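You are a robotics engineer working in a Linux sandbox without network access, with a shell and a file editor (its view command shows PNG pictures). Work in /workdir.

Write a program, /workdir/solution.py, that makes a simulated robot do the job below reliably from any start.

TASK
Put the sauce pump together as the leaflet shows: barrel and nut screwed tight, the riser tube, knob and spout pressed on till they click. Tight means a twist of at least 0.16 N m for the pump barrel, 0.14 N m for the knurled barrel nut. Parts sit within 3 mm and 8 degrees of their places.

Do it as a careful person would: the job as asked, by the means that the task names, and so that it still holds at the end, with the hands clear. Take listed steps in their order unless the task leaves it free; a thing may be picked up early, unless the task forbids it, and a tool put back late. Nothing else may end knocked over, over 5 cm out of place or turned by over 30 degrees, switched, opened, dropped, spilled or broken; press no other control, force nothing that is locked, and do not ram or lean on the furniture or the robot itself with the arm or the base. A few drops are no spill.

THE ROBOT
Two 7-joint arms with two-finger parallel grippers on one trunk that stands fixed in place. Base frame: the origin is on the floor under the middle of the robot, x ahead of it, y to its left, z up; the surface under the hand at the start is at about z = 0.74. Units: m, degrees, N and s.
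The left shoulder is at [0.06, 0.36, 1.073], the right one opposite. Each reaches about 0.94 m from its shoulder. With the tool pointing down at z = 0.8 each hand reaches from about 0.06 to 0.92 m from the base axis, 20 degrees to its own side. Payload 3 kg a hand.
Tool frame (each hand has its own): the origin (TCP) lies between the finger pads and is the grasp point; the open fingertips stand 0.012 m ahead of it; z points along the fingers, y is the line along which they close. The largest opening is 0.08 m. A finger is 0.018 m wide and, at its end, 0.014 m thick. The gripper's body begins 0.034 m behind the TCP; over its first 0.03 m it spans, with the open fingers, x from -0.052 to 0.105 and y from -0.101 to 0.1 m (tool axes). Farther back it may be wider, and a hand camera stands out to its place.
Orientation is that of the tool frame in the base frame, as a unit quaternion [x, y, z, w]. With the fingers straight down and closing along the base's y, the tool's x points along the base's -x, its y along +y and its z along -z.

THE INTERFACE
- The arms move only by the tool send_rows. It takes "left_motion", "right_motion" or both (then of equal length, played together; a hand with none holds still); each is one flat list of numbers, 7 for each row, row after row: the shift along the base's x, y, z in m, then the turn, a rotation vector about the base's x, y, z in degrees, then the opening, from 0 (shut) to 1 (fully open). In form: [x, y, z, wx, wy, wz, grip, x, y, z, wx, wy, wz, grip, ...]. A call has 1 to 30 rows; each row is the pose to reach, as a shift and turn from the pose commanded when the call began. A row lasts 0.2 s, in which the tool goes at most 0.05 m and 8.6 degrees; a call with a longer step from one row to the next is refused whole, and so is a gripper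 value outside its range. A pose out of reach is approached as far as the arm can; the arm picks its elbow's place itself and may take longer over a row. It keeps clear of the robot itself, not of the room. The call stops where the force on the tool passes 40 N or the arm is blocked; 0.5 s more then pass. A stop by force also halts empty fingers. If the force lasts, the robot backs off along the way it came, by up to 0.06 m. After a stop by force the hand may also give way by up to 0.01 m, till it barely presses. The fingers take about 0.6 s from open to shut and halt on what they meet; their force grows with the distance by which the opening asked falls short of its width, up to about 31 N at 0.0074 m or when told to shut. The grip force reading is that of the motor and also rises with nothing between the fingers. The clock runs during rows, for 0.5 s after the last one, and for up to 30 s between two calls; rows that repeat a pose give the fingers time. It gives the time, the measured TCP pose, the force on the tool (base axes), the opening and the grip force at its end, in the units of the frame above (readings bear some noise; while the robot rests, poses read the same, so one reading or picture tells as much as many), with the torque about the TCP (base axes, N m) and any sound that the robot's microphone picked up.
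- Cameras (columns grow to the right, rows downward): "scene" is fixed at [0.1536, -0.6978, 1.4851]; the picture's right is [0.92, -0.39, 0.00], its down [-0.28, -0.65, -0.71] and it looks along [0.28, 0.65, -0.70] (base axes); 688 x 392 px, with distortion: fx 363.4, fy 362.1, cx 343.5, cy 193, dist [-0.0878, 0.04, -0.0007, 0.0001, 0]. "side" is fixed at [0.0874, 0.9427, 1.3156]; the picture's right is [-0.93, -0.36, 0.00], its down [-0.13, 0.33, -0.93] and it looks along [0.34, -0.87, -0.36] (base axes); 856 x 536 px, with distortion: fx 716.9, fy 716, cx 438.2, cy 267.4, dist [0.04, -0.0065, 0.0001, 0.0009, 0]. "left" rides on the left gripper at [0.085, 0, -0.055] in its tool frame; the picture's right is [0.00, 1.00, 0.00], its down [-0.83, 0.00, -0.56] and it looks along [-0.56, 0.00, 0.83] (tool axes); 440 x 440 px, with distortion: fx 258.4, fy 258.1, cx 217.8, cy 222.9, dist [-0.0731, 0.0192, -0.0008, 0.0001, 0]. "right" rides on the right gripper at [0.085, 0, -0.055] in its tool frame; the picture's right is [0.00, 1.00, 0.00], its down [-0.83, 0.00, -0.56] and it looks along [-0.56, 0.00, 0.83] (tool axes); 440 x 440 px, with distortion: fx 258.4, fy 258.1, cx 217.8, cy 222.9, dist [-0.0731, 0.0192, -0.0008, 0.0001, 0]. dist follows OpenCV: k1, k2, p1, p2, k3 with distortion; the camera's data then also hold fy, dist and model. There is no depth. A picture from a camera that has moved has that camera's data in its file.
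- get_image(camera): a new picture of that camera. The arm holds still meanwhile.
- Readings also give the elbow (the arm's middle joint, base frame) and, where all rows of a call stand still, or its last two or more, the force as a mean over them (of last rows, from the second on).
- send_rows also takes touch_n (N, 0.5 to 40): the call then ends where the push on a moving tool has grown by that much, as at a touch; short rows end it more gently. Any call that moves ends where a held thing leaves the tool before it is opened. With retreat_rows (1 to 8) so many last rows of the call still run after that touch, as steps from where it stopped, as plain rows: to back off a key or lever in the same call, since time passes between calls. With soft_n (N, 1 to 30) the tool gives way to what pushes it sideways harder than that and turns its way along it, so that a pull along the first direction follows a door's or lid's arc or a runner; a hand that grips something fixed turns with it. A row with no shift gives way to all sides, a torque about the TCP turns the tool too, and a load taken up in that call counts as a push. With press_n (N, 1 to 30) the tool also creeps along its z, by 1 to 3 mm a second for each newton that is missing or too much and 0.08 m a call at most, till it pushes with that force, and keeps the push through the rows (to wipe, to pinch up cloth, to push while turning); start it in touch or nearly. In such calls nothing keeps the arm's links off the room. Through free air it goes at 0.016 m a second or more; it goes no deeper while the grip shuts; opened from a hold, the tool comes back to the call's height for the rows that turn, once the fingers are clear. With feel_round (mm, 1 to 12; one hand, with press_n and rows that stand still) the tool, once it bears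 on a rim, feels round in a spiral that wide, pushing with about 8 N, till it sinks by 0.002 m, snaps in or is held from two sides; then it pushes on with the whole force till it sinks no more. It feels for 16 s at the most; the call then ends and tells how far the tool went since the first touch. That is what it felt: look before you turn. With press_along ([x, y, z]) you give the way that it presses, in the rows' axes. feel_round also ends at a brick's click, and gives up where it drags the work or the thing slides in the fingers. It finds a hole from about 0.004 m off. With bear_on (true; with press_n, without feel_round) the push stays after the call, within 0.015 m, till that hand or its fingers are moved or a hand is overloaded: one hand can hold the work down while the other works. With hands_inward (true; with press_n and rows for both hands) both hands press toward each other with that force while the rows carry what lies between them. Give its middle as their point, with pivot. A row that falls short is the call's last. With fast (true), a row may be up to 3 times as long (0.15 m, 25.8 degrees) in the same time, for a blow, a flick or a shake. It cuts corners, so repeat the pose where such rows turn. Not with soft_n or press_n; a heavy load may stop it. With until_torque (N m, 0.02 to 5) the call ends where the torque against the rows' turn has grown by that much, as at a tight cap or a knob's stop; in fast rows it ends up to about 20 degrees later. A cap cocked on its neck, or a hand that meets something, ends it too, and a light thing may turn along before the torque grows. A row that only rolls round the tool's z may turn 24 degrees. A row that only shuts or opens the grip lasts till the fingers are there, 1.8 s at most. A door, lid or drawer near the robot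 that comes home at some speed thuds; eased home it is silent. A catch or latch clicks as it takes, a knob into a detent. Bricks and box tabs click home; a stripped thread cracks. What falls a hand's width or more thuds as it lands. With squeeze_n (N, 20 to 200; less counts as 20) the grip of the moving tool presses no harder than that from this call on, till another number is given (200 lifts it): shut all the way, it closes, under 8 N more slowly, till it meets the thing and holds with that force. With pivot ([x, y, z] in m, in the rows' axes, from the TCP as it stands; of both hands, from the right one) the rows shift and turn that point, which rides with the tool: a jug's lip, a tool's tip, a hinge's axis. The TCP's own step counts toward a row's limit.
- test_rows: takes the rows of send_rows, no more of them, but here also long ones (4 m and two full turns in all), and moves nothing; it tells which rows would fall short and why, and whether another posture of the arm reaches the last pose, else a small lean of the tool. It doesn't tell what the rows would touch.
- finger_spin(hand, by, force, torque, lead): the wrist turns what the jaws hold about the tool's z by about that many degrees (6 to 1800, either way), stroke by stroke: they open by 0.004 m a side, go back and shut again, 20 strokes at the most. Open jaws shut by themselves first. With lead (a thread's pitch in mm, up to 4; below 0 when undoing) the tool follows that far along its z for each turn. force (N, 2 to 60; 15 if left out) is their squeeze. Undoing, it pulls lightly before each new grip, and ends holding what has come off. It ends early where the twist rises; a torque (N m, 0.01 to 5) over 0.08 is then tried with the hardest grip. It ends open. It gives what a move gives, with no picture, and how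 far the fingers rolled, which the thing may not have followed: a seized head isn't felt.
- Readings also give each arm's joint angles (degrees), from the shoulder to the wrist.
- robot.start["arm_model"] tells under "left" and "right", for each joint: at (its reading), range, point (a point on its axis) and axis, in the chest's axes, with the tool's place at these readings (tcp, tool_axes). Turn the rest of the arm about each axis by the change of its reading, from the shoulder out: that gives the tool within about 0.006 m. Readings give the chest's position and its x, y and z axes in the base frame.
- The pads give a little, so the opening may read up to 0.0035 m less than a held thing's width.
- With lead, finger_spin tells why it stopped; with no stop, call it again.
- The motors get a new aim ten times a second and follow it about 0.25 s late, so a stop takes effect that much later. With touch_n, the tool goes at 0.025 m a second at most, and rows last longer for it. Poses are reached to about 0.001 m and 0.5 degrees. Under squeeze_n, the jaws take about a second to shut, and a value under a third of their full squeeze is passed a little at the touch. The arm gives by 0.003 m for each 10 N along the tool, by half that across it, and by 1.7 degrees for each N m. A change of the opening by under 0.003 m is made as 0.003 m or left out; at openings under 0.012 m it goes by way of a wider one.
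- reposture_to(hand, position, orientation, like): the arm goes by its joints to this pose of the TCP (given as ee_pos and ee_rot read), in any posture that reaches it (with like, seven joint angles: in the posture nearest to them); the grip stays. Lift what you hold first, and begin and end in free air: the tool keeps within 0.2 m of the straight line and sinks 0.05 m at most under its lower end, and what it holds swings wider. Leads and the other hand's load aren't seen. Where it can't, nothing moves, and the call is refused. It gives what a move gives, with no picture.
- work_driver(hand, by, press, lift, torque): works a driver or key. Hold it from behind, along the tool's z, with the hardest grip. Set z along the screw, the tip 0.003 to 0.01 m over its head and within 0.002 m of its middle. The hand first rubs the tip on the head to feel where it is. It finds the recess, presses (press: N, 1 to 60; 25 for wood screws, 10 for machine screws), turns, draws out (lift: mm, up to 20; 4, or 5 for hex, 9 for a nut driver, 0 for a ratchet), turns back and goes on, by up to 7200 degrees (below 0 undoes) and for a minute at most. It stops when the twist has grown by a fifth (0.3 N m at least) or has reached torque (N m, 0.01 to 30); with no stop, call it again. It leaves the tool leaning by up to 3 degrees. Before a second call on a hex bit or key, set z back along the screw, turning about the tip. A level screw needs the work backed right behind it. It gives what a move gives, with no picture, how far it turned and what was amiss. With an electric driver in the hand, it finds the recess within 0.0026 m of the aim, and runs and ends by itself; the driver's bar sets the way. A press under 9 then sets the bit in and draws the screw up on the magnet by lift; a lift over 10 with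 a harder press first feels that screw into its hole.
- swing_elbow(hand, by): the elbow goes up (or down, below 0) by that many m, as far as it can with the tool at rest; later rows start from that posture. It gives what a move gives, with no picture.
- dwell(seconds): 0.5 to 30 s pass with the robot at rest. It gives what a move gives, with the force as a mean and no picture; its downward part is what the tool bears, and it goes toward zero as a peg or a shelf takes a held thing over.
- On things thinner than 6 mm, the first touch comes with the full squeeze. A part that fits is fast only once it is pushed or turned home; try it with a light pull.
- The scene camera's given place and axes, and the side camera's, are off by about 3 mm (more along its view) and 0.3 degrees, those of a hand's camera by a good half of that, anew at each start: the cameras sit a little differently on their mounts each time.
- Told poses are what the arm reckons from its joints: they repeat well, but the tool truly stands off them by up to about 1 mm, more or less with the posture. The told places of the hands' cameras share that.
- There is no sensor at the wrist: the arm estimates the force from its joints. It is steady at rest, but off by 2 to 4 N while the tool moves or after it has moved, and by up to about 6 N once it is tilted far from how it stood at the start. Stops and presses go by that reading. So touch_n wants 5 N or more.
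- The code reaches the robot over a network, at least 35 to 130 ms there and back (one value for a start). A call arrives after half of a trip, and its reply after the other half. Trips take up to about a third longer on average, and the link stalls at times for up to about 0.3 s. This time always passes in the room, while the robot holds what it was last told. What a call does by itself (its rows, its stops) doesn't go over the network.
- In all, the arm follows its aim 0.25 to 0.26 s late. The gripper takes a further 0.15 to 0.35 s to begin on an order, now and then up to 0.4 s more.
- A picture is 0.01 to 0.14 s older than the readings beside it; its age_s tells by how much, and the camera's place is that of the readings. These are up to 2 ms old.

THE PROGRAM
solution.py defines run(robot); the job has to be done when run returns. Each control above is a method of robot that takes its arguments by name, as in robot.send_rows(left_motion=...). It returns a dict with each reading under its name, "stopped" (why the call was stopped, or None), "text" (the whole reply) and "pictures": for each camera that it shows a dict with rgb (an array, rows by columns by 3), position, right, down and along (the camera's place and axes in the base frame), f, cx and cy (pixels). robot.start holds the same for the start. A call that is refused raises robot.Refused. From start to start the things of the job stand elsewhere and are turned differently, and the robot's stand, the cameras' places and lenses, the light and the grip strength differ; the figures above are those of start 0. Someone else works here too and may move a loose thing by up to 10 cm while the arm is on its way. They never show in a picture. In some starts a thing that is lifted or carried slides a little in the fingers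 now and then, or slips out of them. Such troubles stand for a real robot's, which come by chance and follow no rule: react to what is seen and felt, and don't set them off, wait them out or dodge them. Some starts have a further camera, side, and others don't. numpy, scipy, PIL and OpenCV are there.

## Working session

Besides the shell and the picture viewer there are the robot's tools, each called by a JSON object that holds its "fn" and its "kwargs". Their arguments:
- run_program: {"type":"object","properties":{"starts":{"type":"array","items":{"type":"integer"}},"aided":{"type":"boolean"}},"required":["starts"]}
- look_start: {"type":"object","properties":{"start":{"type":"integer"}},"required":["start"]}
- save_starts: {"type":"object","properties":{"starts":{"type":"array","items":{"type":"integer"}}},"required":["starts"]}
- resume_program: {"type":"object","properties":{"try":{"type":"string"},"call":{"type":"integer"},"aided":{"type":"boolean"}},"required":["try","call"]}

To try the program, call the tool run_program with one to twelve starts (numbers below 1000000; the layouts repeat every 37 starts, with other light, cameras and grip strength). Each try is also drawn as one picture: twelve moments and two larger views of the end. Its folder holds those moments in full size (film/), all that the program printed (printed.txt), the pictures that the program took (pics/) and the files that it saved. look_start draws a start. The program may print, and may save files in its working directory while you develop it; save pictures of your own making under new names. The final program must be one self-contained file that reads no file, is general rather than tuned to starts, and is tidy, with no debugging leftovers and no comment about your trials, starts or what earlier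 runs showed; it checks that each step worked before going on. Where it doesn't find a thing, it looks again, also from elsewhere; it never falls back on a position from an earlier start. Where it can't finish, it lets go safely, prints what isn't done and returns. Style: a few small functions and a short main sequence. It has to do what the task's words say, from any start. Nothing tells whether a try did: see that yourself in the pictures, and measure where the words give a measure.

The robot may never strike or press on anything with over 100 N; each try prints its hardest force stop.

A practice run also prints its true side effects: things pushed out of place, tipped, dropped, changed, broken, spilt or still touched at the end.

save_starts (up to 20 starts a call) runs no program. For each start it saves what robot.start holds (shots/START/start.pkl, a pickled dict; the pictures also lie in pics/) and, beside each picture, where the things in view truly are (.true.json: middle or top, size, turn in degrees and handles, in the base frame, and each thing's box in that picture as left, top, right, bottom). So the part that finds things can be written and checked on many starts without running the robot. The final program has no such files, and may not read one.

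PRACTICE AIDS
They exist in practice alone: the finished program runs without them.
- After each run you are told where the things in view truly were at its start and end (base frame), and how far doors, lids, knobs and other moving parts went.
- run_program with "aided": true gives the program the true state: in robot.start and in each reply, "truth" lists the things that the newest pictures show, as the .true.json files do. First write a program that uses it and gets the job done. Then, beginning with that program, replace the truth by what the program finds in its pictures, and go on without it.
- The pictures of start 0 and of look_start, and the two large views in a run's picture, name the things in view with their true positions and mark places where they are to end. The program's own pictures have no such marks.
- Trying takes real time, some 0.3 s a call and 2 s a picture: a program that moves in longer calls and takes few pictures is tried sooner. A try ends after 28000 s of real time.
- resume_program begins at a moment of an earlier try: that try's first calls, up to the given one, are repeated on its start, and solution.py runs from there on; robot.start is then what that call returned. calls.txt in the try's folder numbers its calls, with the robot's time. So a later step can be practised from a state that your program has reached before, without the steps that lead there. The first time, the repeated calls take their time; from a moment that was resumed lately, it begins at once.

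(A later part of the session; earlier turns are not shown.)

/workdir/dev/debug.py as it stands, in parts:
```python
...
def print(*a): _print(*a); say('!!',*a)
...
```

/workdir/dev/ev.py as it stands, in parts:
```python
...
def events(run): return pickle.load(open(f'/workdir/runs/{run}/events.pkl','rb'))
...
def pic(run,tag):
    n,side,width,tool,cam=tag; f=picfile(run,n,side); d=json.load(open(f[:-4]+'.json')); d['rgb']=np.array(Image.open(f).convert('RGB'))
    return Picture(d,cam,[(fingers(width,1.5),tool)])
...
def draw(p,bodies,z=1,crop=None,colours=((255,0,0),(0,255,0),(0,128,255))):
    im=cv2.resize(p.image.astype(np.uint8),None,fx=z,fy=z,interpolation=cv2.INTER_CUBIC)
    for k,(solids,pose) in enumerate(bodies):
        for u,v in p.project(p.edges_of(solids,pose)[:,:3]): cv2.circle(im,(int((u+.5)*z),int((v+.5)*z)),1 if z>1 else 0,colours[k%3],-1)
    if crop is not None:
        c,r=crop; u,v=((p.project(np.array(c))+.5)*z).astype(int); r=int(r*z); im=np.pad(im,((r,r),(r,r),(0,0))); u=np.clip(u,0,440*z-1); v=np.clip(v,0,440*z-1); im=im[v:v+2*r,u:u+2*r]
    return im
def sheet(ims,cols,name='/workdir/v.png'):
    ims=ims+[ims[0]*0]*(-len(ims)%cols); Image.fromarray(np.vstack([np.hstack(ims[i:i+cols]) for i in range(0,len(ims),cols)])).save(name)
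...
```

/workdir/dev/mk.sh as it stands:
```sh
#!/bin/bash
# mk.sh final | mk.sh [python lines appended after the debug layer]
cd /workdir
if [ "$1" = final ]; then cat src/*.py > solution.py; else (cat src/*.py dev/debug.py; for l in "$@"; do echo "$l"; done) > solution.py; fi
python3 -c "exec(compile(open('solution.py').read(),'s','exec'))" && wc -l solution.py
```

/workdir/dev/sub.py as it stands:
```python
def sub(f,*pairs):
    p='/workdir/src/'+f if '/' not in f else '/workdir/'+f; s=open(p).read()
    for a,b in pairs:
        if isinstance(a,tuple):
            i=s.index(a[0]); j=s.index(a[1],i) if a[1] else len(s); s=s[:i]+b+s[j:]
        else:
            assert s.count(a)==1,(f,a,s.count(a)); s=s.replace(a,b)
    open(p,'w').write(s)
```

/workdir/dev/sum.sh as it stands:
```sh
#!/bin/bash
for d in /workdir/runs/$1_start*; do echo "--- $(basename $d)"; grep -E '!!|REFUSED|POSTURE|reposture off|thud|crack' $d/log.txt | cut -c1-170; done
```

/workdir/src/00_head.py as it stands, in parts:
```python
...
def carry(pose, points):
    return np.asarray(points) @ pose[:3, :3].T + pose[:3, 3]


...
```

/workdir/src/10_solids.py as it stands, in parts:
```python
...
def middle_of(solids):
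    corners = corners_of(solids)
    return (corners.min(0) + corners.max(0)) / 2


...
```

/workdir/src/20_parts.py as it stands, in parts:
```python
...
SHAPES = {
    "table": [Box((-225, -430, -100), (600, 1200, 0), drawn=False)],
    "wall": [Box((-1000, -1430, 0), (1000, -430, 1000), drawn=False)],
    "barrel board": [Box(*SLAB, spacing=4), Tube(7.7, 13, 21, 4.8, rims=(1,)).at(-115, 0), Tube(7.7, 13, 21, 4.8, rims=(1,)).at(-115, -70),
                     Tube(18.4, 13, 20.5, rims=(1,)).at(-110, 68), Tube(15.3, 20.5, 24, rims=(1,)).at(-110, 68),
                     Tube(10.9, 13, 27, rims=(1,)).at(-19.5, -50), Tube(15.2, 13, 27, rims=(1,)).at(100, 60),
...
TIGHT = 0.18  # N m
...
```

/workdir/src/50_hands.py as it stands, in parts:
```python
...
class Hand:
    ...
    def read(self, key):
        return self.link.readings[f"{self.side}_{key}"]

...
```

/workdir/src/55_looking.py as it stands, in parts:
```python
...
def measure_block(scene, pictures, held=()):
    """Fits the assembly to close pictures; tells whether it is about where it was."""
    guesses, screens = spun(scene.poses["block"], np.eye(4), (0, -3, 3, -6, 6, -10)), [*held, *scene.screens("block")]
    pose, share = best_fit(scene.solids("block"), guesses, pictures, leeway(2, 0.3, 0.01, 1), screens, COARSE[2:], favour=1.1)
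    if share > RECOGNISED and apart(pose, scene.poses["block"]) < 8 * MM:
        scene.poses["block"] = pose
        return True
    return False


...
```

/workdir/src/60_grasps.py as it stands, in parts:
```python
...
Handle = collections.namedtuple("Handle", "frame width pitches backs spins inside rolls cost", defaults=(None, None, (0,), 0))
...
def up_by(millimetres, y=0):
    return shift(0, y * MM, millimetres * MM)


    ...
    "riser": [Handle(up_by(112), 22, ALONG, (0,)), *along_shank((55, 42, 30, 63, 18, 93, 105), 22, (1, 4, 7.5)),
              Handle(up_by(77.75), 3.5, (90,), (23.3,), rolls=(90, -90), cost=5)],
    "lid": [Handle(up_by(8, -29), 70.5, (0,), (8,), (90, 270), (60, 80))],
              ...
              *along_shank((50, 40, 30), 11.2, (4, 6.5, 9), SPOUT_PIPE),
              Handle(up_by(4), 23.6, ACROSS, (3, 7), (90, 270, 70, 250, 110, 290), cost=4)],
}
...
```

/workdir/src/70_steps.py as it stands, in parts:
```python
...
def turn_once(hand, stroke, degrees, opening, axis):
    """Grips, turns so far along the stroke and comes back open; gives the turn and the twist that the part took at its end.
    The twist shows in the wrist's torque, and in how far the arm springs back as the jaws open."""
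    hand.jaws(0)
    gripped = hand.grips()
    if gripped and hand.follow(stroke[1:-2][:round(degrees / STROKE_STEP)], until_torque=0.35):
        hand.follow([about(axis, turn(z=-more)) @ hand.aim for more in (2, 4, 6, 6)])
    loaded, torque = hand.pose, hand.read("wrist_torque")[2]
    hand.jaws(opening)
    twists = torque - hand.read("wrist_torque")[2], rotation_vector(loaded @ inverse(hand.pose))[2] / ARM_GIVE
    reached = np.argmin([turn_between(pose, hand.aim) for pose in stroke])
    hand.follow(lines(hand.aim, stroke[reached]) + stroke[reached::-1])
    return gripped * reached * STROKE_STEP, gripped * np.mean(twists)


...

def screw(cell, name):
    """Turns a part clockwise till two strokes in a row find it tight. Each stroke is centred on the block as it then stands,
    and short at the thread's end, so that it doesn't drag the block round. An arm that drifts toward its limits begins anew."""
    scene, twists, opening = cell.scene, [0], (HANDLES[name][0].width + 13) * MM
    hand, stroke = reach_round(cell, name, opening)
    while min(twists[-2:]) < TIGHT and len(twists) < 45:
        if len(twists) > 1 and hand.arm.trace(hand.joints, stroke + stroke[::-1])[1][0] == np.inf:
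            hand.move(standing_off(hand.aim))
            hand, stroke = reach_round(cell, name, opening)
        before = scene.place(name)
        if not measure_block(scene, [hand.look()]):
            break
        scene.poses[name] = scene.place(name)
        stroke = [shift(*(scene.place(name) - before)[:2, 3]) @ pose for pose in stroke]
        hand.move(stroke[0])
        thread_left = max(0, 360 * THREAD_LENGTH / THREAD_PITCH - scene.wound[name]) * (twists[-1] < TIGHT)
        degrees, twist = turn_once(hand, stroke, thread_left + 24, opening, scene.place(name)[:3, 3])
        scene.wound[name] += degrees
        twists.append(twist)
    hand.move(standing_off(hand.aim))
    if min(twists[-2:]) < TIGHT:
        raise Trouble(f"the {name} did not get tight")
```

```bash
cd /workdir && dev/sum.sh 041; python3 dev/why.py 041_start133:spout; ls runs/041_start133 | head -30; cat dev/ev.py
```

```text
--- 041_start114
[525 1284s 2207r] !! The pump is assembled.
--- 041_start115
--- 041_start116
--- 041_start117
[552 1245s 2186r] !! The pump is assembled.
--- 041_start120
[96 235s 975r] !! Trying again: the seal is not seen in its place.
[196 502s 1256r]    reposture off right [ 28.  -1.   0. 144.  -0.  37. -45.] [8.6, -1.2, 19.9, 143.9, 0.9, 37.2, -45.7]
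[211 550s 1306r] !! Trying again: the left hand missed the riser: 1 mm short, 7 mm open.
[535 1312s 2208r] !! The pump is assembled.
--- 041_start132
--- 041_start133
[370 952s 1804r] !! Trying again: the nut did not get tight.
[476 1172s 2071r] !! Trying again: there is no way to grasp the spout.
[481 1188s 2086r] !! Trying again: there is no way to grasp the spout.
[486 1203s 2105r] !! Trying again: there is no way to grasp the spout.
[491 1220s 2122r] !! Trying again: there is no way to grasp the spout.
[496 1236s 2138r] !! Trying again: there is no way to grasp the spout.
[501 1252s 2154r] !! Trying again: there is no way to grasp the spout.
[506 1267s 2170r] !! Trying again: there is no way to grasp the spout.
[511 1283s 2185r] !! Trying again: there is no way to grasp the spout.
[511 1283s 2185r] !! Stopped: the spout is not in its place after 8 tries. Not done: spout
--- 041_start134
--- 041_start135
--- 041_start136
--- 041_start137
--- 041_start138
== 041_start133 spout [ 0.382 -0.377  0.767] axis [ 0.01  0.09 -1.  ] x [ 0.05 -0.99 -0.09]
  free: 0 of 756
   tips lid board -3.5 palm barrel board 27.5 cost 9.3 w 11 [ 0.38 -0.31  0.75] lean [-3. -0.] effort [np.float64(0.2), np.float64(3.6)] [([64, 60, 0, 74, 2, 43, -24], 0), ([20, 20, 0, 163, 41, -4, 66], 1)]
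   tips lid board -3.5 palm barrel board 27.5 cost 9.3 w 11 [ 0.38 -0.31  0.75] lean [-3. -0.] effort [np.float64(1.6), np.float64(2.0)] [([65, 97, 0, 6, 164, -33, -56], 56), ([20, 20, 0, 163, 41, -4, -114], 1)]
   tips lid board -3.5 palm lid board 11.6 cost 10.6 w 11 [ 0.38 -0.31  0.75] lean [-21.  -1.] effort [np.float64(0.5), np.float64(inf)] [([65, 55, 0, 89, 26, 18, -45], 0), ([31, 35, 0, 135, 135, -27, -19], 0)]
   tips lid board -3.5 palm lid board 21.7 cost 10.6 w 11 [ 0.38 -0.31  0.75] lean [-21.  -1.] effort [np.float64(3.1), np.float64(1.6)] [([58, 99, 0, 21, 164, -33, -58], 208), ([8, 17, 0, 156, -69, 22, -17], 0)]
   tips lid board -3.5 palm lid board 18.6 cost 10.6 w 11 [ 0.38 -0.32  0.75] lean [15.  1.] effort [np.float64(inf), np.float64(1.8)] [([66, 80, 0, 33, -5, 81, -20], 1), ([13, 17, 0, 157, 79, 15, 22], 0)]
   tips lid board -3.5 palm lid board 18.6 cost 10.6 w 11 [ 0.38 -0.32  0.75] lean [15.  1.] effort [np.float64(inf), np.float64(1.8)] [([67, 99, 0, 12, 164, -33, -53], 91), ([13, 17, 0, 157, 79, 15, -158], 0)]
   tips lid board -3.8 palm barrel board 27.5 cost 11.0 w 11 [ 0.38 -0.33  0.76] lean [ -2. -15.] effort [np.float64(0.8), np.float64(inf)] [([64, 99, 0, 14, 164, -33, -25], 129), ([4, 22, 0, 144, 164, -1, -209], 29)]
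   tips lid board -3.8 palm barrel board 27.5 cost 11.0 w 11 [ 0.38 -0.33  0.76] lean [ -2. -15.] effort [np.float64(0.4), np.float64(inf)] [([67, 61, 0, 73, -21, 40, -4], 0), ([-1, 21, 0, 146, 164, 2, -119], 56)]
   tips lid board -4.6 palm lid board 4.8 cost 10.2 w 11 [ 0.38 -0.31  0.75] lean [-4. 15.] effort [np.float64(0.4), np.float64(1.3)] [([62, 64, 0, 64, 18, 57, -36], 0), ([8, 17, 0, 157, -4, 21, 100], 0)]
   tips lid board -4.6 palm lid board 4.8 cost 10.2 w 11 [ 0.38 -0.31  0.75] lean [-4. 15.] effort [np.float64(3.7), np.float64(0.8)] [([72, 74, 0, 35, 151, -33, -41], 93), ([8, 17, 0, 157, -4, 21, -80], 1)]
calls.txt
events.pkl
film
film.png
log.txt
pics
printed.txt
solution.py
state_171.pkl
state_217.pkl
state_22.pkl
state_245.pkl
state_268.pkl
state_292.pkl
state_395.pkl
state_416.pkl
state_437.pkl
state_44.pkl
state_470.pkl
state_67.pkl
state_91.pkl
import os,glob,pickle,json,sys
os.environ['OMP_NUM_THREADS']='1'; os.environ['OPENBLAS_NUM_THREADS']='1'
from PIL import Image
exec(compile(''.join(open(f).read() for f in sorted(glob.glob('/workdir/src/*.py'))),'src','exec'))
np.set_printoptions(suppress=True,linewidth=200)
TN={'block':'valve block','large ball':'large valve ball','small ball':'small valve ball','seal':'barrel seal','barrel':'pump barrel','riser':'riser tube','lid':'pump lid','spring':'return spring','plunger':'plunger','nut':'knurled barrel nut','knob':'plunger knob','spout':'sauce spout','yellow collar':'portion collar','green collar':'portion collar'}
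def events(run): return pickle.load(open(f'/workdir/runs/{run}/events.pkl','rb'))
_files={}
def picfile(run,n,side):
    if run not in _files:
        calls=[l.split() for l in open(f'/workdir/runs/{run}/calls.txt') if l[0].isdigit()]
        ns=[int(c[0]) for c in calls if c[-1]=='get_image']
        fs=sorted((f for f in glob.glob(f'/workdir/runs/{run}/pics/*.png') if int(os.path.basename(f).split('_')[0])>0),key=lambda f:int(os.path.basename(f).split('_')[0]))
        _files[run]=dict(zip(ns,fs)) if len(ns)==len(fs) else print('mismatch',len(ns),len(fs))
    return _files[run][n]
def pic(run,tag):
    n,side,width,tool,cam=tag; f=picfile(run,n,side); d=json.load(open(f[:-4]+'.json')); d['rgb']=np.array(Image.open(f).convert('RGB'))
    return Picture(d,cam,[(fingers(width,1.5),tool)])
def scene_of(e):
    s=Scene(); s.poses=dict(e['poses']); s.mounted=dict(e['mounted']); return s
def vs(n,P,truth):
    if P is None: return 'none'
    c=carry(P,middle_of(SHAPES[n])); l=[t for t in truth if t['name']==TN[n]]
    if not l: return f'at {c.round(3)}'
    t=min(l,key=lambda t:np.linalg.norm(c-t['centre']))
    return f"err {((c-t['centre'])*1000).round(1)} tilt {angle(P[:3,2],UP):.1f}/{t['tilt']}"
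def draw(p,bodies,z=1,crop=None,colours=((255,0,0),(0,255,0),(0,128,255))):
    im=cv2.resize(p.image.astype(np.uint8),None,fx=z,fy=z,interpolation=cv2.INTER_CUBIC)
    for k,(solids,pose) in enumerate(bodies):
        for u,v in p.project(p.edges_of(solids,pose)[:,:3]): cv2.circle(im,(int((u+.5)*z),int((v+.5)*z)),1 if z>1 else 0,colours[k%3],-1)
    if crop is not None:
        c,r=crop; u,v=((p.project(np.array(c))+.5)*z).astype(int); r=int(r*z); im=np.pad(im,((r,r),(r,r),(0,0))); u=np.clip(u,0,440*z-1); v=np.clip(v,0,440*z-1); im=im[v:v+2*r,u:u+2*r]
    return im
def sheet(ims,cols,name='/workdir/v.png'):
    ims=ims+[ims[0]*0]*(-len(ims)%cols); Image.fromarray(np.vstack([np.hstack(ims[i:i+cols]) for i in range(0,len(ims),cols)])).save(name)
class FakeRobot:
    """kinematics only"""
    Refused=ValueError
    def __init__(s):
        s.start=pickle.load(open('/workdir/shots/0/start.pkl','rb')); s.r=dict(s.start); s.arms={h:Arm(s.start,h) for h in HANDS}
        s.q={h:np.array([s.start[h+'_joint angles']]) for h in HANDS}; s.cmd={h:s.arms[h].tools(s.q[h])[0] for h in HANDS}; s.log=[]; s.t=0
    def reply(s,h,text=''):
        T=s.cmd[h]; s.r.update({h+'_ee_pos':T[:3,3],h+'_ee_rot':Rotation.from_matrix(T[:3,:3]).as_quat(),h+'_joint angles':s.q[h][0],'stopped':None,'text':text}); return dict(s.r)
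    def send_rows(s,**a):
        h=[h for h in HANDS if h+'_motion' in a][0]; rows=np.reshape(a[h+'_motion'],(-1,7)); T0=s.cmd[h]; s.t+=0.5+0.2*len(rows)
        for r in rows:
            T=shift(*r[:3])@about(T0[:3,3],turn(*r[3:6]))@T0; s.q[h],c=s.arms[h].solve(T,s.q[h])
            if c[0]==np.inf: s.log.append(('awkward',h,s.q[h][0].round(),round(apart(s.arms[h].tools(s.q[h])[0],T)*1000)))
        s.cmd[h]=T; s.r[h+'_gripper_width']=max(rows[-1,6]*OPEN,s.held.get(h,0)); return s.reply(h)
    held={}
    def reposture_to(s,hand,position,orientation,like):
        s.q[hand]=np.array([like]).reshape(1,7); s.cmd[hand]=poses_at([position],[Rotation.from_quat(orientation).as_rotvec()])[0]; s.t+=3; s.log.append(('repo',hand)); return s.reply(hand)
def add_room(s):
    s.poses['table']=s.poses['wall']=s.poses['lid board']
_scene_of=scene_of
def scene_of(e):
    s=_scene_of(e); add_room(s); return s
def cell_of(e):
    c=Cell(FakeRobot()); c.scene.poses.update(e['poses']); c.scene.mounted.update(e['mounted']); add_room(c.scene)
    return c
def att(h,T): return f'{h.side[0]} {T[:3,3].round(2)} lean {rotation_vector(swing(-UP,T[:3,2]))[:2].round()}'
```

```bash
cd /workdir && grep -n -B25 -A25 'seal is not seen' runs/041_start120/log.txt | cut -c1-220
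```

```text
39-[59 131s 859r]   fit measure_block share 0.46 moved [-0.31  0.13  0.06] turned 0.04 err [-0.4  0.  -0.8] tilt 0.0/0 yaw 0.1
40-[62 138s 864r]   creep left -0.25 z 800.9 calls 1 F [-1.3, -0.7, 0.5]
41-[62 138s 864r]   lowered True left [ 0.462 -0.209  0.801] lean [0. 0.] yaw -119 [48, 47, 8, 90, -8, 44, -60]
42-[63 139s 865r]   jaws 22.0 -> 22.1 Mz -0.13 -0.12
43-[66 144s 870r]   fit measure_block share 0.51 moved [ 0.38  0.24 -0.39] turned 0.29 err [ 0.1  0.3 -1.2] tilt 0.0/0 yaw 0.4
44-[66 144s 870r]   sits small ball share 0.43 off [-0.59 -0.42  0.21] err [ 0.5 -0.1 -1. ] tilt 0.0/1
45-[66 144s 870r]  done small ball err [ 1.   0.4 -1.2] tilt 0.0/1
46-[66 144s 870r] == seal
47-[70 156s 884r]  find seal 0.04 share 0.74 err [-0.6 -0.2  0.1] tilt 0.0/0
48-[70 156s 888r]  pick seal left [0.444 0.133 0.778] lean [0. 0.] yaw -57 final cost 0.0 crowd 8.47
49-[72 167s 895r]   refine pick seal 3 share 0.75 err [-0.6 -0.3 -0. ] tilt 0.0/0
50-[72 167s 895r]   refine pick seal 1 share 0.82 err [-0.2 -0.8 -1. ] tilt 0.0/0
51-[74 173s 899r]   creep left 1.04 z 776.2 calls 1 F [0.0, -0.3, 1.9]
52-[75 174s 902r]   jaws 7.0 -> 3.5 Mz 0.0 0.0
53-[79 182s 914r]   fit measure_block share 0.57 moved [-0.32 -1.    0.55] turned 0.23 err [-0.3 -0.7 -0.7] tilt 0.0/0 yaw 0.1
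54-[85 193s 926r]   creep left 8.39 z 796.7 calls 4 F [-1.0, -0.2, -1.0]
55-[86 212s 950r]    reply: ['the left tool went since the first touch: [-0.0023, 0.0035, -0.0008]']
56-[86 212s 950r]   lowered True left [ 0.469 -0.144  0.788] lean [0. 0.] yaw -105 [40, 42, 11, 104, -13, 36, -47]
57-[87 214s 953r]   jaws 0.0 -> 0.0 Mz -0.17 -0.03
58-[90 218s 959r]   fit measure_block share 0.18 moved [-0.7   0.18 -0.01] turned 1.24 err [ 0.5 -3.5 -0.7] tilt 0.0/0 yaw -2.1
59-[90 218s 959r]   sits seal share 0.37 off [-0.31  0.6   0.43] err [ 1.9 -3.1 -0.5] tilt 0.0/0
60-[92 225s 965r]   fit measure_block share 0.15 moved [ 0.04 -0.17 -0.16] turned 0.97 err [ 1.4 -3.9 -0.8] tilt 0.0/0 yaw -1.8
61-[92 225s 965r]   sits seal share 0.36 off [-0.07  0.54 -0.18] err [ 2.1 -3.1 -1.1] tilt 0.0/0
62-[96 235s 975r]   fit measure_block share 0.22 moved [ 0.74 -0.21  0.06] turned 4.09 err [ 0.8 -3.7 -0.6] tilt 0.0/0 yaw -4.9
63-[96 235s 975r]   sits seal share 0.32 off [-0.23  0.39  0.08] err [ 2.  -3.3 -0.8] tilt 0.0/0
64:[96 235s 975r] !! Trying again: the seal is not seen in its place.
65-[103 254s 992r]   fit measure_block share 0.25 moved [-0.43  1.24 -1.19] turned 0.4 err [ 1.1 -2.5 -1.9] tilt 0.0/0 yaw -1.3
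66-[105 261s 1000r]   fit measure_block share 0.53 moved [-1.76  1.58  0.29] turned 0.89 err [-0.3 -0.9 -1.6] tilt 0.0/0 yaw -0.4
67-[105 261s 1000r]   sits seal share 0.67 off [-0.15  0.81  1.4 ] err [-0.1 -0.  -0.4] tilt 0.0/0
68-[107 267s 1007r]   fit measure_block share 0.61 moved [-0.27  0.17  0.17] turned 0.1 err [-0.5 -0.8 -1.4] tilt 0.0/0 yaw -0.3
69-[107 267s 1007r]   sits seal share 0.69 off [-0.16  0.41  1.35] err [-0.4 -0.3 -0.3] tilt 0.0/0
70-[107 267s 1007r]  done seal err [-0.2 -0.7 -1.6] tilt 0.0/0
71-[107 267s 1007r] == barrel
72-[113 283s 1026r]  find barrel 0.04 share 0.45 err [-0.4 -0.3 -1. ] tilt 0.0/0
73-[113 283s 1026r]  pick barrel left [0.655 0.125 0.841] lean [-0.  0.] yaw -50 final cost 0.0 crowd 0.09
74-[115 293s 1033r]   refine pick barrel 3 share 0.46 err [-0.4 -0.4 -1. ] tilt 0.0/0
75-[115 293s 1033r]   refine pick barrel 1 share 0.49 err [-0.3 -0.9 -1.3] tilt 0.0/0
76-[118 299s 1038r]   creep left 0.75 z 841.8 calls 1 F [-0.1, 0.5, 0.9]
77-[119 301s 1040r]   jaws 0.0 -> 39.7 Mz -0.03 -0.01
78-[121 303s 1044r]   hold barrel share 0.48 moved(tool) [-1.4  -0.27  1.26] turned 0.27 err [ 0.8 -0.8 -1.8] tilt 0.3/0
79-[123 309s 1053r]   hold barrel share 0.5 moved(tool) [ 0.22 -0.06  0.34] turned 0.11 err [-0.5 -0.8 -2.3] tilt 0.2/0
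80-[123 309s 1053r]   fit measure_block share 0.57 moved [-0.16 -0.31 -0.05] turned 0.19 err [-0.6 -1.1 -1.5] tilt 0.0/0 yaw -0.1
81-[127 317s 1063r]   creep left 5.23 z 871.7 calls 2 F [-0.6, -0.2, -2.7]
82-[127 317s 1063r]   lowered True left [ 0.467 -0.139  0.871] lean [-0. -0.] yaw -82 [35, 32, 17, 106, -13, 43, -23]
83-[128 318s 1064r]   jaws 46.0 -> 45.6 Mz 0.04 0.0
84-[129 320s 1073r]  stroke barrel right [ 0.467 -0.141  0.869] lean [0. 0.] yaw 175 36 camz -0.0 [[  28.    1.    0.  144.    0.   34. -147.]]
85-[132 341s 1085r]   creep left 0.17 z 868.7 calls 1 F [1.3, -0.4, -1.0]
86-[133 341s 1087r]   fit measure_block share 0.55 moved [0.34 0.96 0.39] turned 0.64 err [-0.5 -0.1 -1.1] tilt 0.0/0 yaw -0.7
87-[135 345s 1091r]   jaws 0.0 -> 39.7 Mz -0.1 -0.1
88-[138 356s 1106r]   jaws 53.0 -> 52.7 Mz -0.11 -0.09
89-[140 364s 1111r]   TW asked 1104.0 turned 198.0 twist -0.01
```

```bash
cd /workdir && grep -n -B14 -A22 'missed the riser' runs/041_start120/log.txt | cut -c1-220; grep -n -i 'force' runs/041_start120/log.txt | cut -c1-250; cat runs/041_start120/printed.txt | tail -5
```

```text
121-[196 502s 1256r]    reposture off right [ 28.  -1.   0. 144.  -0.  37. -45.] [8.6, -1.2, 19.9, 143.9, 0.9, 37.2, -45.7]
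122-[198 503s 1259r]   fit measure_block share 0.52 moved [ 0.34  0.21 -0.19] turned 0.33 err [ 0.4 -0.7 -0.8] tilt 0.0/0 yaw 0.3
123-[198 503s 1259r]   sits barrel share 0.44 off [ 0.4   0.68 -0.14] err [ 0.2  0.  -1.5] tilt 0.0/0
124-[198 503s 1259r]  done barrel err [-0.2 -0.6 -1.3] tilt 0.0/0
125-[198 503s 1259r] == riser
126-[203 517s 1275r]  find riser 0.04 share 0.45 err [ 0.1  0.  -0.9] tilt 86.1/86
127-[203 517s 1285r]  pick riser left [0.622 0.023 0.79 ] lean [ 7. 14.] yaw -43 PASS cost 12.0 crowd 0.67
128-[205 537s 1296r]   refine pick riser 3 share 0.44 err [ 0.1  0.  -1. ] tilt 86.1/86
129-[205 537s 1296r]   refine pick riser 1 share 0.45 err [ 0.3 -0.1 -1.9] tilt 86.3/86
130-[208 543s 1301r]   creep left 0.97 z 791.0 calls 1 F [0.9, -0.3, 1.9]
131-[209 544s 1302r]    reply: ['stopped in row 1 (left hand): the force on the tool passed its limit at 40 N (the readings are from after the stop); the commanded pose is now the measured one']
132-[209 544s 1302r]   jaws 0.0 -> 6.7 Mz -0.05 -0.07
133-[210 546s 1303r]   jaws 19.5 -> 19.7 Mz -0.07 -0.07
134-[211 550s 1306r]   creep left -0.28 z 828.6 calls 1 F [-2.6, 0.7, 1.9]
135:[211 550s 1306r] !! Trying again: the left hand missed the riser: 1 mm short, 7 mm open.
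136-[217 565s 1323r]  find riser 0.04 share 0.41 err [-0.2 -0.8 -0.6] tilt 86.5/86
137-[217 565s 1338r]  pick riser left [0.657 0.071 0.772] lean [-3.  2.] yaw -132 PASS cost 10.77 crowd 2.73
138-[219 591s 1352r]   refine pick riser 3 share 0.44 err [-0.4 -0.6 -0.3] tilt 86.4/86
139-[219 591s 1352r]   refine pick riser 1 share 0.51 err [-1.2 -1.4 -0.9] tilt 85.8/86
140-[222 598s 1357r]   creep left -0.38 z 771.7 calls 1 F [0.2, -1.0, 1.8]
141-[223 599s 1359r]   jaws 0.0 -> 21.1 Mz -0.08 -0.16
142-[225 601s 1362r]   hold riser share 0.57 moved(tool) [-0.99 -0.04 -0.28] turned 0.46 err [-1.  -1.1 -0.6] tilt 87.0/87
143-[227 611s 1375r]  meeting left [ 0.58  -0.     0.995] lean [-46. -11.] yaw -96 right [ 0.564 -0.072  1.055] lean [ 46. -11.] yaw 66 0.0
144-[228 611s 1377r]   hold riser share 0.56 moved(tool) [-0.1  -0.08 -0.05] turned 0.06 err [-0.3 -1.4  0.3] tilt 47.0/47
145-[231 615s 1383r]   fit hand_over riser share 0.56 moved [-0.13 -0.27 -0.62] err [-0.5 -1.4  0.9] tilt 46.7/47
146-[234 621s 1389r]   creep left -0.92 z 1054.0 calls 1 F [3.0, -0.5, -3.0]
147-[235 623s 1391r]   jaws 0.0 -> 21.3 Mz 0.06 0.03
148-[236 624s 1393r]   jaws 38.0 -> 38.1 Mz -0.03 0.03
149-[239 629s 1399r]   hold riser share 0.44 moved(tool) [-0.41 -0.01  0.71] turned 0.27 err [-0.5 -0.6  0.1] tilt 46.2/46
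150-[241 634s 1406r]   hold riser share 0.5 moved(tool) [-0.62  0.15  0.75] turned 0.22 err [-0.7  0.4  0.8] tilt 0.3/0
151-[241 634s 1406r]   fit measure_block share 0.61 moved [-0.51  1.11 -0.19] turned 0.12 err [-0.2  0.4 -1. ] tilt 0.0/0 yaw 0.1
152-[244 641s 1415r]   creep left 7.46 z 884.1 calls 2 F [1.4, -0.3, -2.0]
153-[244 641s 1415r]   lowered True right [ 0.46  -0.206  0.882] lean [ 0. -0.] yaw 86 [21, 0, 0, 151, 0, 29, -65]
154-[251 650s 1428r]    reply: ['heard: snap']
155-[252 651s 1430r]   press True z 882.7
156-[253 653s 1432r]   jaws 28.0 -> 28.4 Mz -0.08 -0.07
157-[256 656s 1437r]   fit measure_block share 0.57 moved [ 0.38  0.05 -0.1 ] turned 0.09 err [ 0.3  0.4 -1.1] tilt 0.0/0 yaw 0.2
131:[209 544s 1302r]    reply: ['stopped in row 1 (left hand): the force on the tool passed its limit at 40 N (the readings are from after the stop); the commanded pose is now the measured one']
Trying again: the seal is not seen in its place.
Trying again: the left hand missed the riser: 1 mm short, 7 mm open.
The pump is assembled.
```

```bash
cd /workdir && grep -n 'spout' runs/041_start133/log.txt | cut -c1-200; cat > dev/t1.py <<'E'
exec(open('/workdir/dev/ev.py').read())
run='041_start133'
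ev=[e for e in events(run) if e['kind']=='find' and e['name']=='spout']
ims=[]
for e in (ev[0],ev[1]):
    for t in e['pics'][-2:]:
        p=pic(run,t); P=e['result'][0]
        ims.append(draw(p,[(SHAPES['spout'],P),(SHAPES['lid board'],e['poses']['lid board'])],z=3,crop=(carry(P,middle_of(SHAPES['spout'])),100)))
sheet(ims,2)
print([t for t in ev[1]['truth'] if 'spout' in t['name']]); print(ev[1]['poses']['lid board'], ev[1]['result'])
E
python3 dev/t1.py
```

```text
17:[22 37s 755r]  find spout 0.33 share 0.42 err [-3.1 -2.5 -1.7] tilt 172.4/174
301:[470 1161s 2057r] == spout
302:[476 1172s 2068r]  find spout 0.04 share 0.58 err [ 0.4 -0.5 -1.4] tilt 173.8/174
303:[476 1172s 2071r] !! Trying again: there is no way to grasp the spout.
304:[481 1188s 2083r]  find spout 0.04 share 0.58 err [-0.2 -0.8 -0.3] tilt 174.8/174
305:[481 1188s 2086r] !! Trying again: there is no way to grasp the spout.
306:[486 1203s 2102r]  find spout 0.04 share 0.6 err [ 0.1 -0.7 -0.2] tilt 174.8/174
307:[486 1203s 2105r] !! Trying again: there is no way to grasp the spout.
308:[491 1220s 2118r]  find spout 0.04 share 0.6 err [ 0.1 -0.7  0. ] tilt 174.8/174
309:[491 1220s 2122r] !! Trying again: there is no way to grasp the spout.
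310:[496 1236s 2134r]  find spout 0.04 share 0.61 err [-0.2 -0.4  0. ] tilt 174.7/174
311:[496 1236s 2138r] !! Trying again: there is no way to grasp the spout.
312:[501 1252s 2150r]  find spout 0.04 share 0.59 err [-0.1 -0.8 -0.1] tilt 174.9/174
313:[501 1252s 2154r] !! Trying again: there is no way to grasp the spout.
314:[506 1267s 2166r]  find spout 0.04 share 0.58 err [-0.1 -0.6 -0. ] tilt 174.8/174
315:[506 1267s 2170r] !! Trying again: there is no way to grasp the spout.
316:[511 1283s 2181r]  find spout 0.04 share 0.58 err [-0.  -0.5 -0.2] tilt 174.9/174
317:[511 1283s 2185r] !! Trying again: there is no way to grasp the spout.
318:[511 1283s 2185r] !! Stopped: the spout is not in its place after 8 tries. Not done: spout
[{'name': 'sauce spout', 'centre': [0.38, -0.336, 0.754], 'size': [0.024, 0.104, 0.037], 'yaw': 3.0, 'tilt': 174, 'foot_top_z': [0.73, 0.778]}]
[[ 0.99999802 -0.0019881  -0.00002785  0.55483947]
 [ 0.0019881   0.99999802  0.0000013  -0.27435201]
 [ 0.00002785 -0.00000136  1.          0.73999856]
 [ 0.          0.          0.          1.        ]] (array([[ 0.0556745 , -0.99840209,  0.00967544,  0.38237315],
       [-0.99272811, -0.05431704,  0.10742696, -0.37711846],
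       [-0.10672976, -0.01558602, -0.9941659 ,  0.76545043],
       [ 0.        ,  0.        ,  0.        ,  1.        ]]), np.float64(0.5842983055474571))
```

View /workdir/v.png

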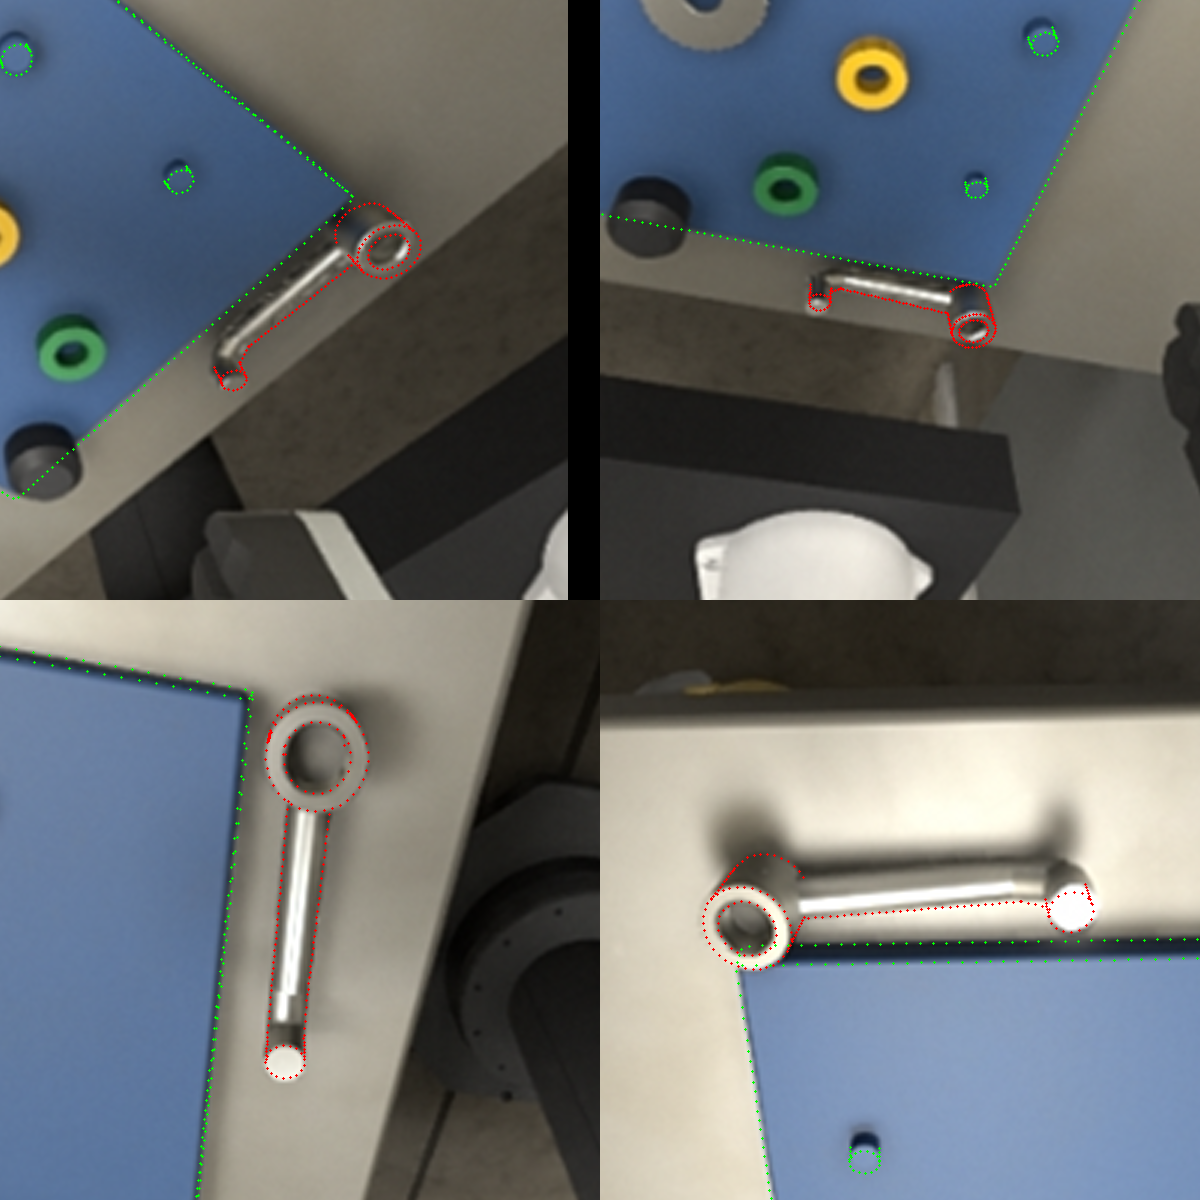

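```bash
cd /workdir && awk '/== nut/,/== yellow/' runs/041_start133/log.txt | grep -v 'jaws' | cut -c1-200; for r in 114 117 120; do echo "-- $r"; grep -E 'TW|stroke|== (nut|barrel)|done (nut|barrel)|torque' runs/041_start$r/log.txt | cut -c1-140 | awk '/TW asked/{printf "%s/%s/%s ", $6,$8,$10; next}{print ""; print}'; done
```

```text
[292 741s 1534r] == nut
[297 755s 1546r]  find nut 0.04 share 0.49 err [-0.6  0.6 -1.4] tilt 0.0/0
[297 755s 1550r]  pick nut right [ 0.544 -0.209  0.772] lean [-0.  0.] yaw 97 final cost 1.33 crowd 2.67
[299 766s 1558r]   refine pick nut 3 share 0.49 err [-0.5  0.7 -1.5] tilt 0.0/0
[299 766s 1558r]   refine pick nut 1 share 0.49 err [-0.4  1.4 -2.1] tilt 0.0/0
[302 772s 1562r]   creep left 0.41 z 771.9 calls 1 F [-0.1, -0.1, -1.7]
[305 776s 1569r]   hold nut share 0.43 moved(tool) [-0.62 -0.02 -0.23] turned 0.19 err [-0.5  1.3 -2.1] tilt 0.3/0
[307 782s 1580r]   hold nut share 0.42 moved(tool) [ 0.24 -0.06 -0.32] turned 0.23 err [-0.4  1.1 -1.3] tilt 0.3/0
[307 782s 1581r]   fit measure_block share 0.57 moved [0.74 0.82 0.25] turned 0.23 err [-1.  -0.5 -0.7] tilt 0.0/0 yaw 0.1
[310 792s 1593r]   creep left 0.05 z 902.3 calls 1 F [0.4, 1.2, -2.1]
[310 792s 1593r]   lowered True right [ 0.561 -0.031  0.902] lean [0. 0.] yaw 73 [23, 22, 10, 116, -5, 43, -36]
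[312 795s 1602r]  stroke nut right [ 0.557 -0.029  0.876] lean [-13. -42.] yaw 162 24 camz 0.69 [[ 41.  17.   0. 128. -78.  38. -55.]]
[314 809s 1611r]   creep left 0.13 z 875.7 calls 1 F [-2.1, 0.6, -1.4]
[315 809s 1613r]   fit measure_block share 0.51 moved [0.41 0.03 0.24] turned 0.08 err [-0.6 -0.4 -0.5] tilt 0.0/0 yaw 0.1
[320 825s 1636r]   TW asked 1104.0 turned 126.0 twist -0.06
[321 825s 1638r]   fit measure_block share 0.52 moved [0.14 0.18 0.22] turned 0.05 err [-0.5 -0.3 -0.3] tilt 0.0/0 yaw 0.0
[326 841s 1658r]   TW asked 978.0 turned 126.0 twist 0.0
[327 841s 1659r]   fit measure_block share 0.52 moved [-0.37  0.3   0.12] turned 0.0 err [-0.8  0.  -0.2] tilt 0.0/0 yaw 0.0
[332 857s 1676r]   TW asked 852.0 turned 126.0 twist -0.08
[333 857s 1678r]   fit measure_block share 0.52 moved [-0.18  0.27 -0.15] turned 0.04 err [-1.   0.3 -0.3] tilt 0.0/0 yaw 0.1
[338 873s 1698r]   TW asked 726.0 turned 126.0 twist 0.04
[339 873s 1699r]   fit measure_block share 0.51 moved [ 0.09  0.02 -0.01] turned 0.07 err [-0.9  0.3 -0.3] tilt 0.0/0 yaw 0.1
[344 888s 1717r]   TW asked 600.0 turned 126.0 twist -0.01
[345 888s 1719r]   fit measure_block share 0.49 moved [ 0.07  0.12 -0.17] turned 0.02 err [-0.8  0.5 -0.5] tilt 0.0/0 yaw 0.1
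[350 904s 1736r]   TW asked 474.0 turned 126.0 twist -0.02
[351 904s 1738r]   fit measure_block share 0.49 moved [ 0.13 -0.15 -0.05] turned 0.04 err [-0.7  0.3 -0.6] tilt 0.0/0 yaw 0.1
[356 920s 1757r]   TW asked 348.0 turned 126.0 twist -0.05
[357 920s 1759r]   fit measure_block share 0.5 moved [ 0.14  0.17 -0.03] turned 0.01 err [-0.6  0.5 -0.6] tilt 0.0/0 yaw 0.1
[362 936s 1781r]   TW asked 222.0 turned 126.0 twist 0.01
[363 936s 1782r]   fit measure_block share 0.49 moved [-0.44 -0.02  0.19] turned 0.13 err [-1.1  0.5 -0.4] tilt 0.0/0 yaw -0.1
[368 949s 1801r]   TW asked 96.0 turned 96.0 twist 0.64
[369 949s 1803r]   fit measure_block share 0.2 moved [0.17 0.55 0.09] turned 10.37 err [ 2.7 -0.6 -0.3] tilt 0.0/0 yaw 9.6
[370 952s 1804r] !! Trying again: the nut did not get tight.
[376 963s 1818r]   fit measure_block share 0.25 moved [ 0.37  0.59 -0.02] turned 12.09 err [ 2.2 -0.4 -0.4] tilt 0.0/0 yaw 7.8
[376 963s 1821r]  stroke nut right [ 0.559 -0.026  0.876] lean [-33. -29.] yaw 132 24 camz 0.69 [[ 47.  26.   0. 112. -53.  61. -50.]]
[378 977s 1830r]   creep left 0.01 z 875.9 calls 1 F [0.1, 0.9, 1.1]
[379 977s 1832r]   fit measure_block share 0.46 moved [-0.16 -0.15 -0.4 ] turned 6.97 err [-0.8  0.2 -0.8] tilt 0.0/0 yaw 0.9
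[382 983s 1839r]    reply: ['stopped in row 3 (right hand): the torque grew by the amount asked; the commanded pose is now the measured one']
[385 988s 1849r]   TW asked 24.0 turned 12.0 twist 0.79
[386 988s 1851r]   fit measure_block share 0.42 moved [0.05 0.68 0.03] turned 5.52 err [-0.9  0.8 -0.8] tilt 0.0/0 yaw -0.7
[389 994s 1857r]    reply: ['stopped in row 2 (right hand): the torque grew by the amount asked; the commanded pose is now the measured one']
[392 998s 1863r]   TW asked 24.0 turned 6.0 twist 0.54
[395 1003s 1869r]   fit measure_block share 0.51 moved [-0.29 -0.13  0.38] turned 0.66 err [-0.9  0.5 -0.4] tilt 0.0/0 yaw 0.0
[395 1003s 1869r]   sits nut share 0.51 off [ 0.24 -0.45 -0.19] err [-0.8  0.2 -0.6] tilt 0.0/0
[395 1003s 1869r]  done nut err [-1.   0.6 -0.4] tilt 0.0/0
[395 1003s 1869r] == yellow collar
-- 114

[90 206s 934r] == barrel

[111 258s 1021r]  stroke barrel left [0.6   0.016 0.868] lean [0. 0.] yaw 26 36 camz -0.0 [[ 33.  27.   0. 106.  -0.  47.  58.]]
1104.0/198.0/-0.04 906.0/198.0/-0.01 708.0/198.0/-0.01 510.0/198.0/-0.02 312.0/198.0/0.02 
[157 428s 1189r]    reply: ['stopped in row 16 (left hand): the torque grew by the amount asked; the commanded pose is now the measured one'
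114.0/96.0/0.33 
[164 441s 1203r]    reply: ['stopped in row 2 (left hand): the torque grew by the amount asked; the commanded pose is now the measured one']
24.0/6.0/0.24 
[170 452s 1214r]  done barrel err [-1.3 -1.1 -2.5] tilt 0.0/0

[289 748s 1558r] == nut

[309 805s 1630r]  stroke nut right [0.597 0.017 0.876] lean [  6. -44.] yaw -173 18 camz 0.69 [[ 35.  22.   0. 120. -98.  19. -61.]]
1104.0/90.0/0.05 1014.0/90.0/-0.0 924.0/90.0/0.11 834.0/90.0/0.04 744.0/90.0/0.02 654.0/90.0/-0.01 564.0/90.0/0.04 474.0/90.0/-0.01 384.0/90.0/0.05 294.0/90.0/0.14 204.0/90.0/0.08 114.0/90.0/0.2 
[387 995s 1875r]    reply: ['stopped in row 3 (right hand): the torque grew by the amount asked; the commanded pose is now the measured one'
24.0/18.0/0.18 
[394 1006s 1891r]    reply: ['stopped in row 3 (right hand): the torque grew by the amount asked; the commanded pose is now the measured one
24.0/12.0/0.4 
[401 1016s 1906r]    reply: ['stopped in row 3 (right hand): the torque grew by the amount asked; the commanded pose is now the measured one
24.0/18.0/0.38 
[407 1028s 1917r]  done nut err [-0.4  0.7 -0.2] tilt 0.0/0
-- 117

[89 200s 941r] == barrel

[109 249s 1023r]  stroke barrel right [ 0.639 -0.027  0.868] lean [-0. -0.] yaw 170 36 camz 0.0 [[  30.   31.    0.   99.   -0.   50. -140.]
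1104.0/198.0/0.01 906.0/198.0/0.02 708.0/198.0/0.0 510.0/198.0/-0.15 312.0/198.0/-0.15 
[157 414s 1186r]    reply: ['stopped in row 17 (right hand): the torque grew by the amount asked; the commanded pose is now the measured one
114.0/102.0/0.28 
[164 427s 1199r]    reply: ['stopped in row 3 (right hand): the torque grew by the amount asked; the commanded pose is now the measured one'
24.0/12.0/0.36 
[170 438s 1211r]  done barrel err [ 0.6 -0.  -1.6] tilt 0.0/0

[278 692s 1494r] == nut

[298 756s 1573r]  stroke nut right [ 0.636 -0.024  0.876] lean [ -8. -43.] yaw 170 12 camz 0.69 [[ 34.  24.   0. 117. -83.  29. -63.]]
1104.0/54.0/-0.01 1050.0/54.0/-0.06 996.0/54.0/-0.02 942.0/54.0/-0.0 888.0/54.0/0.02 834.0/54.0/0.01 
[340 846s 1688r]    reply: ['stopped in row 9 (right hand): the torque grew by the amount asked; the commanded pose is now the measured one'
780.0/60.0/-0.01 720.0/54.0/-0.0 666.0/54.0/-0.04 612.0/54.0/-0.04 558.0/54.0/-0.17 504.0/54.0/-0.02 450.0/54.0/0.01 396.0/54.0/-0.01 342.0/54.0/0.04 288.0/54.0/0.02 234.0/54.0/-0.04 180.0/54.0/-0.05 126.0/54.0/-0.03 72.0/54.0/0.32 
[425 996s 1898r]    reply: ['stopped in row 2 (right hand): the torque grew by the amount asked; the commanded pose is now the measured one'
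24.0/6.0/0.49 
[431 1006s 1910r]  done nut err [ 0.3  1.3 -0.5] tilt 0.0/0
-- 120

[107 267s 1007r] == barrel

[129 320s 1073r]  stroke barrel right [ 0.467 -0.141  0.869] lean [0. 0.] yaw 175 36 camz -0.0 [[  28.    1.    0.  144.    0.   34. -147.]]
1104.0/198.0/-0.01 906.0/198.0/-0.05 708.0/198.0/-0.06 510.0/198.0/0.04 
[168 443s 1195r]    reply: ['stopped in row 12 (right hand): the torque grew by the amount asked; the commanded pose is now the measured one
312.0/72.0/-0.03 240.0/198.0/0.06 
[183 480s 1235r]    reply: ['stopped in row 3 (right hand): the torque grew by the amount asked; the commanded pose is now the measured one'
42.0/18.0/0.25 
[190 490s 1247r]    reply: ['stopped in row 2 (right hand): the torque grew by the amount asked; the commanded pose is now the measured one'
24.0/6.0/0.59 
[198 503s 1259r]  done barrel err [-0.2 -0.6 -1.3] tilt 0.0/0

[328 846s 1657r] == nut

[347 896s 1707r]  stroke nut right [ 0.463 -0.136  0.876] lean [-29. -33.] yaw 138 24 camz 0.69 [[ 44.   4.   0. 144. -64.  50. -43.]]
1104.0/126.0/0.04 978.0/126.0/0.04 852.0/126.0/0.03 726.0/126.0/-0.21 600.0/126.0/-0.02 474.0/126.0/0.01 348.0/126.0/0.01 222.0/126.0/0.0 
[401 1042s 1908r]    reply: ['stopped in row 14 (right hand): the torque grew by the amount asked; the commanded pose is now the measured on
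96.0/78.0/0.57 
[408 1054s 1923r]    reply: ['stopped in row 2 (right hand): the torque grew by the amount asked; the commanded pose is now the measured one
24.0/6.0/0.54 
[414 1064s 1934r]  done nut err [-0.5  0.4 -0.2] tilt 0.0/0
```

```bash
cd /workdir && cat > dev/t2.py <<'E'
exec(open('/workdir/dev/sub.py').read())
sub('60_grasps.py',
 ("rolls=(90, -90), cost=5)]","rolls=(90, -90), cost=9)]"),
 ("(90, 270, 70, 250, 110, 290), cost=4)],","(90, 270, 70, 250, 110, 290), cost=4),\n              Handle(up_by(4), 23.6, (180, 160, -160, 140, -140), (6, 8), cost=3)],"))
sub('70_steps.py',
 ("for more in (2, 4, 6, 6)]","for more in (2, 4, 4)]"),
 (("def screw(cell, name):","    scene, twists"),'''def found_tight(twists):
    """Whether two strokes in a row have met the twist, or the last one far more than that."""
    return min(twists[-2:]) > TIGHT or twists[-1] > 2.5 * TIGHT


def screw(cell, name):
    """Turns a part clockwise till it is tight. Each stroke is centred on the block as it then stands, and short
    at the thread's end, so that it doesn't drag the block round. An arm that drifts toward its limits begins anew."""
'''),
 ("while min(twists[-2:]) < TIGHT and","while not found_tight(twists) and"),
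 ("thread_left + 24,","thread_left + 12,"),
 ("    if min(twists[-2:]) < TIGHT:\n        raise","    if not found_tight(twists):\n        raise"))
sub('55_looking.py',("(0, -3, 3, -6, 6, -10))","(0, -3, 3, -6, 6, -10, -15, -20))"))
E
python3 dev/t2.py; python3 dev/why.py 041_start133:spout; time python3 dev/plan.py v 041_start133 | tail -4
```

```text
== 041_start133 spout [ 0.382 -0.377  0.767] axis [ 0.01  0.09 -1.  ] x [ 0.05 -0.99 -0.09]
  ok r [ 0.38 -0.38  0.77] lean [ 2. 19.] 11.75 0.023600000000000003
  yellow collar r [ 0.52 -0.28  0.77] lean [ 0. -0.] c1.3 w29 repo 0 3.9s []
  green collar r [ 0.45 -0.26  0.77] lean [ 0. -0.] c1.3 w29 repo 0 3.9s []
  knob r [ 0.41 -0.2   0.77] lean [-0. -0.] c0.7 w38 repo 1 1.3s []
  spout r [ 0.38 -0.38  0.77] lean [ 2. 19.] c11.8 w24 meet r [0.58 0.   1.05] lean [82. -9.] l [0.58 0.03 1.06] lean [-82.  -9.] repo 1 5.5s []
real	0m49.310s
user	0m49.214s
sys	0m0.076s
```

```bash
cd /workdir && dev/mk.sh
```

```text
1868 solution.py
```

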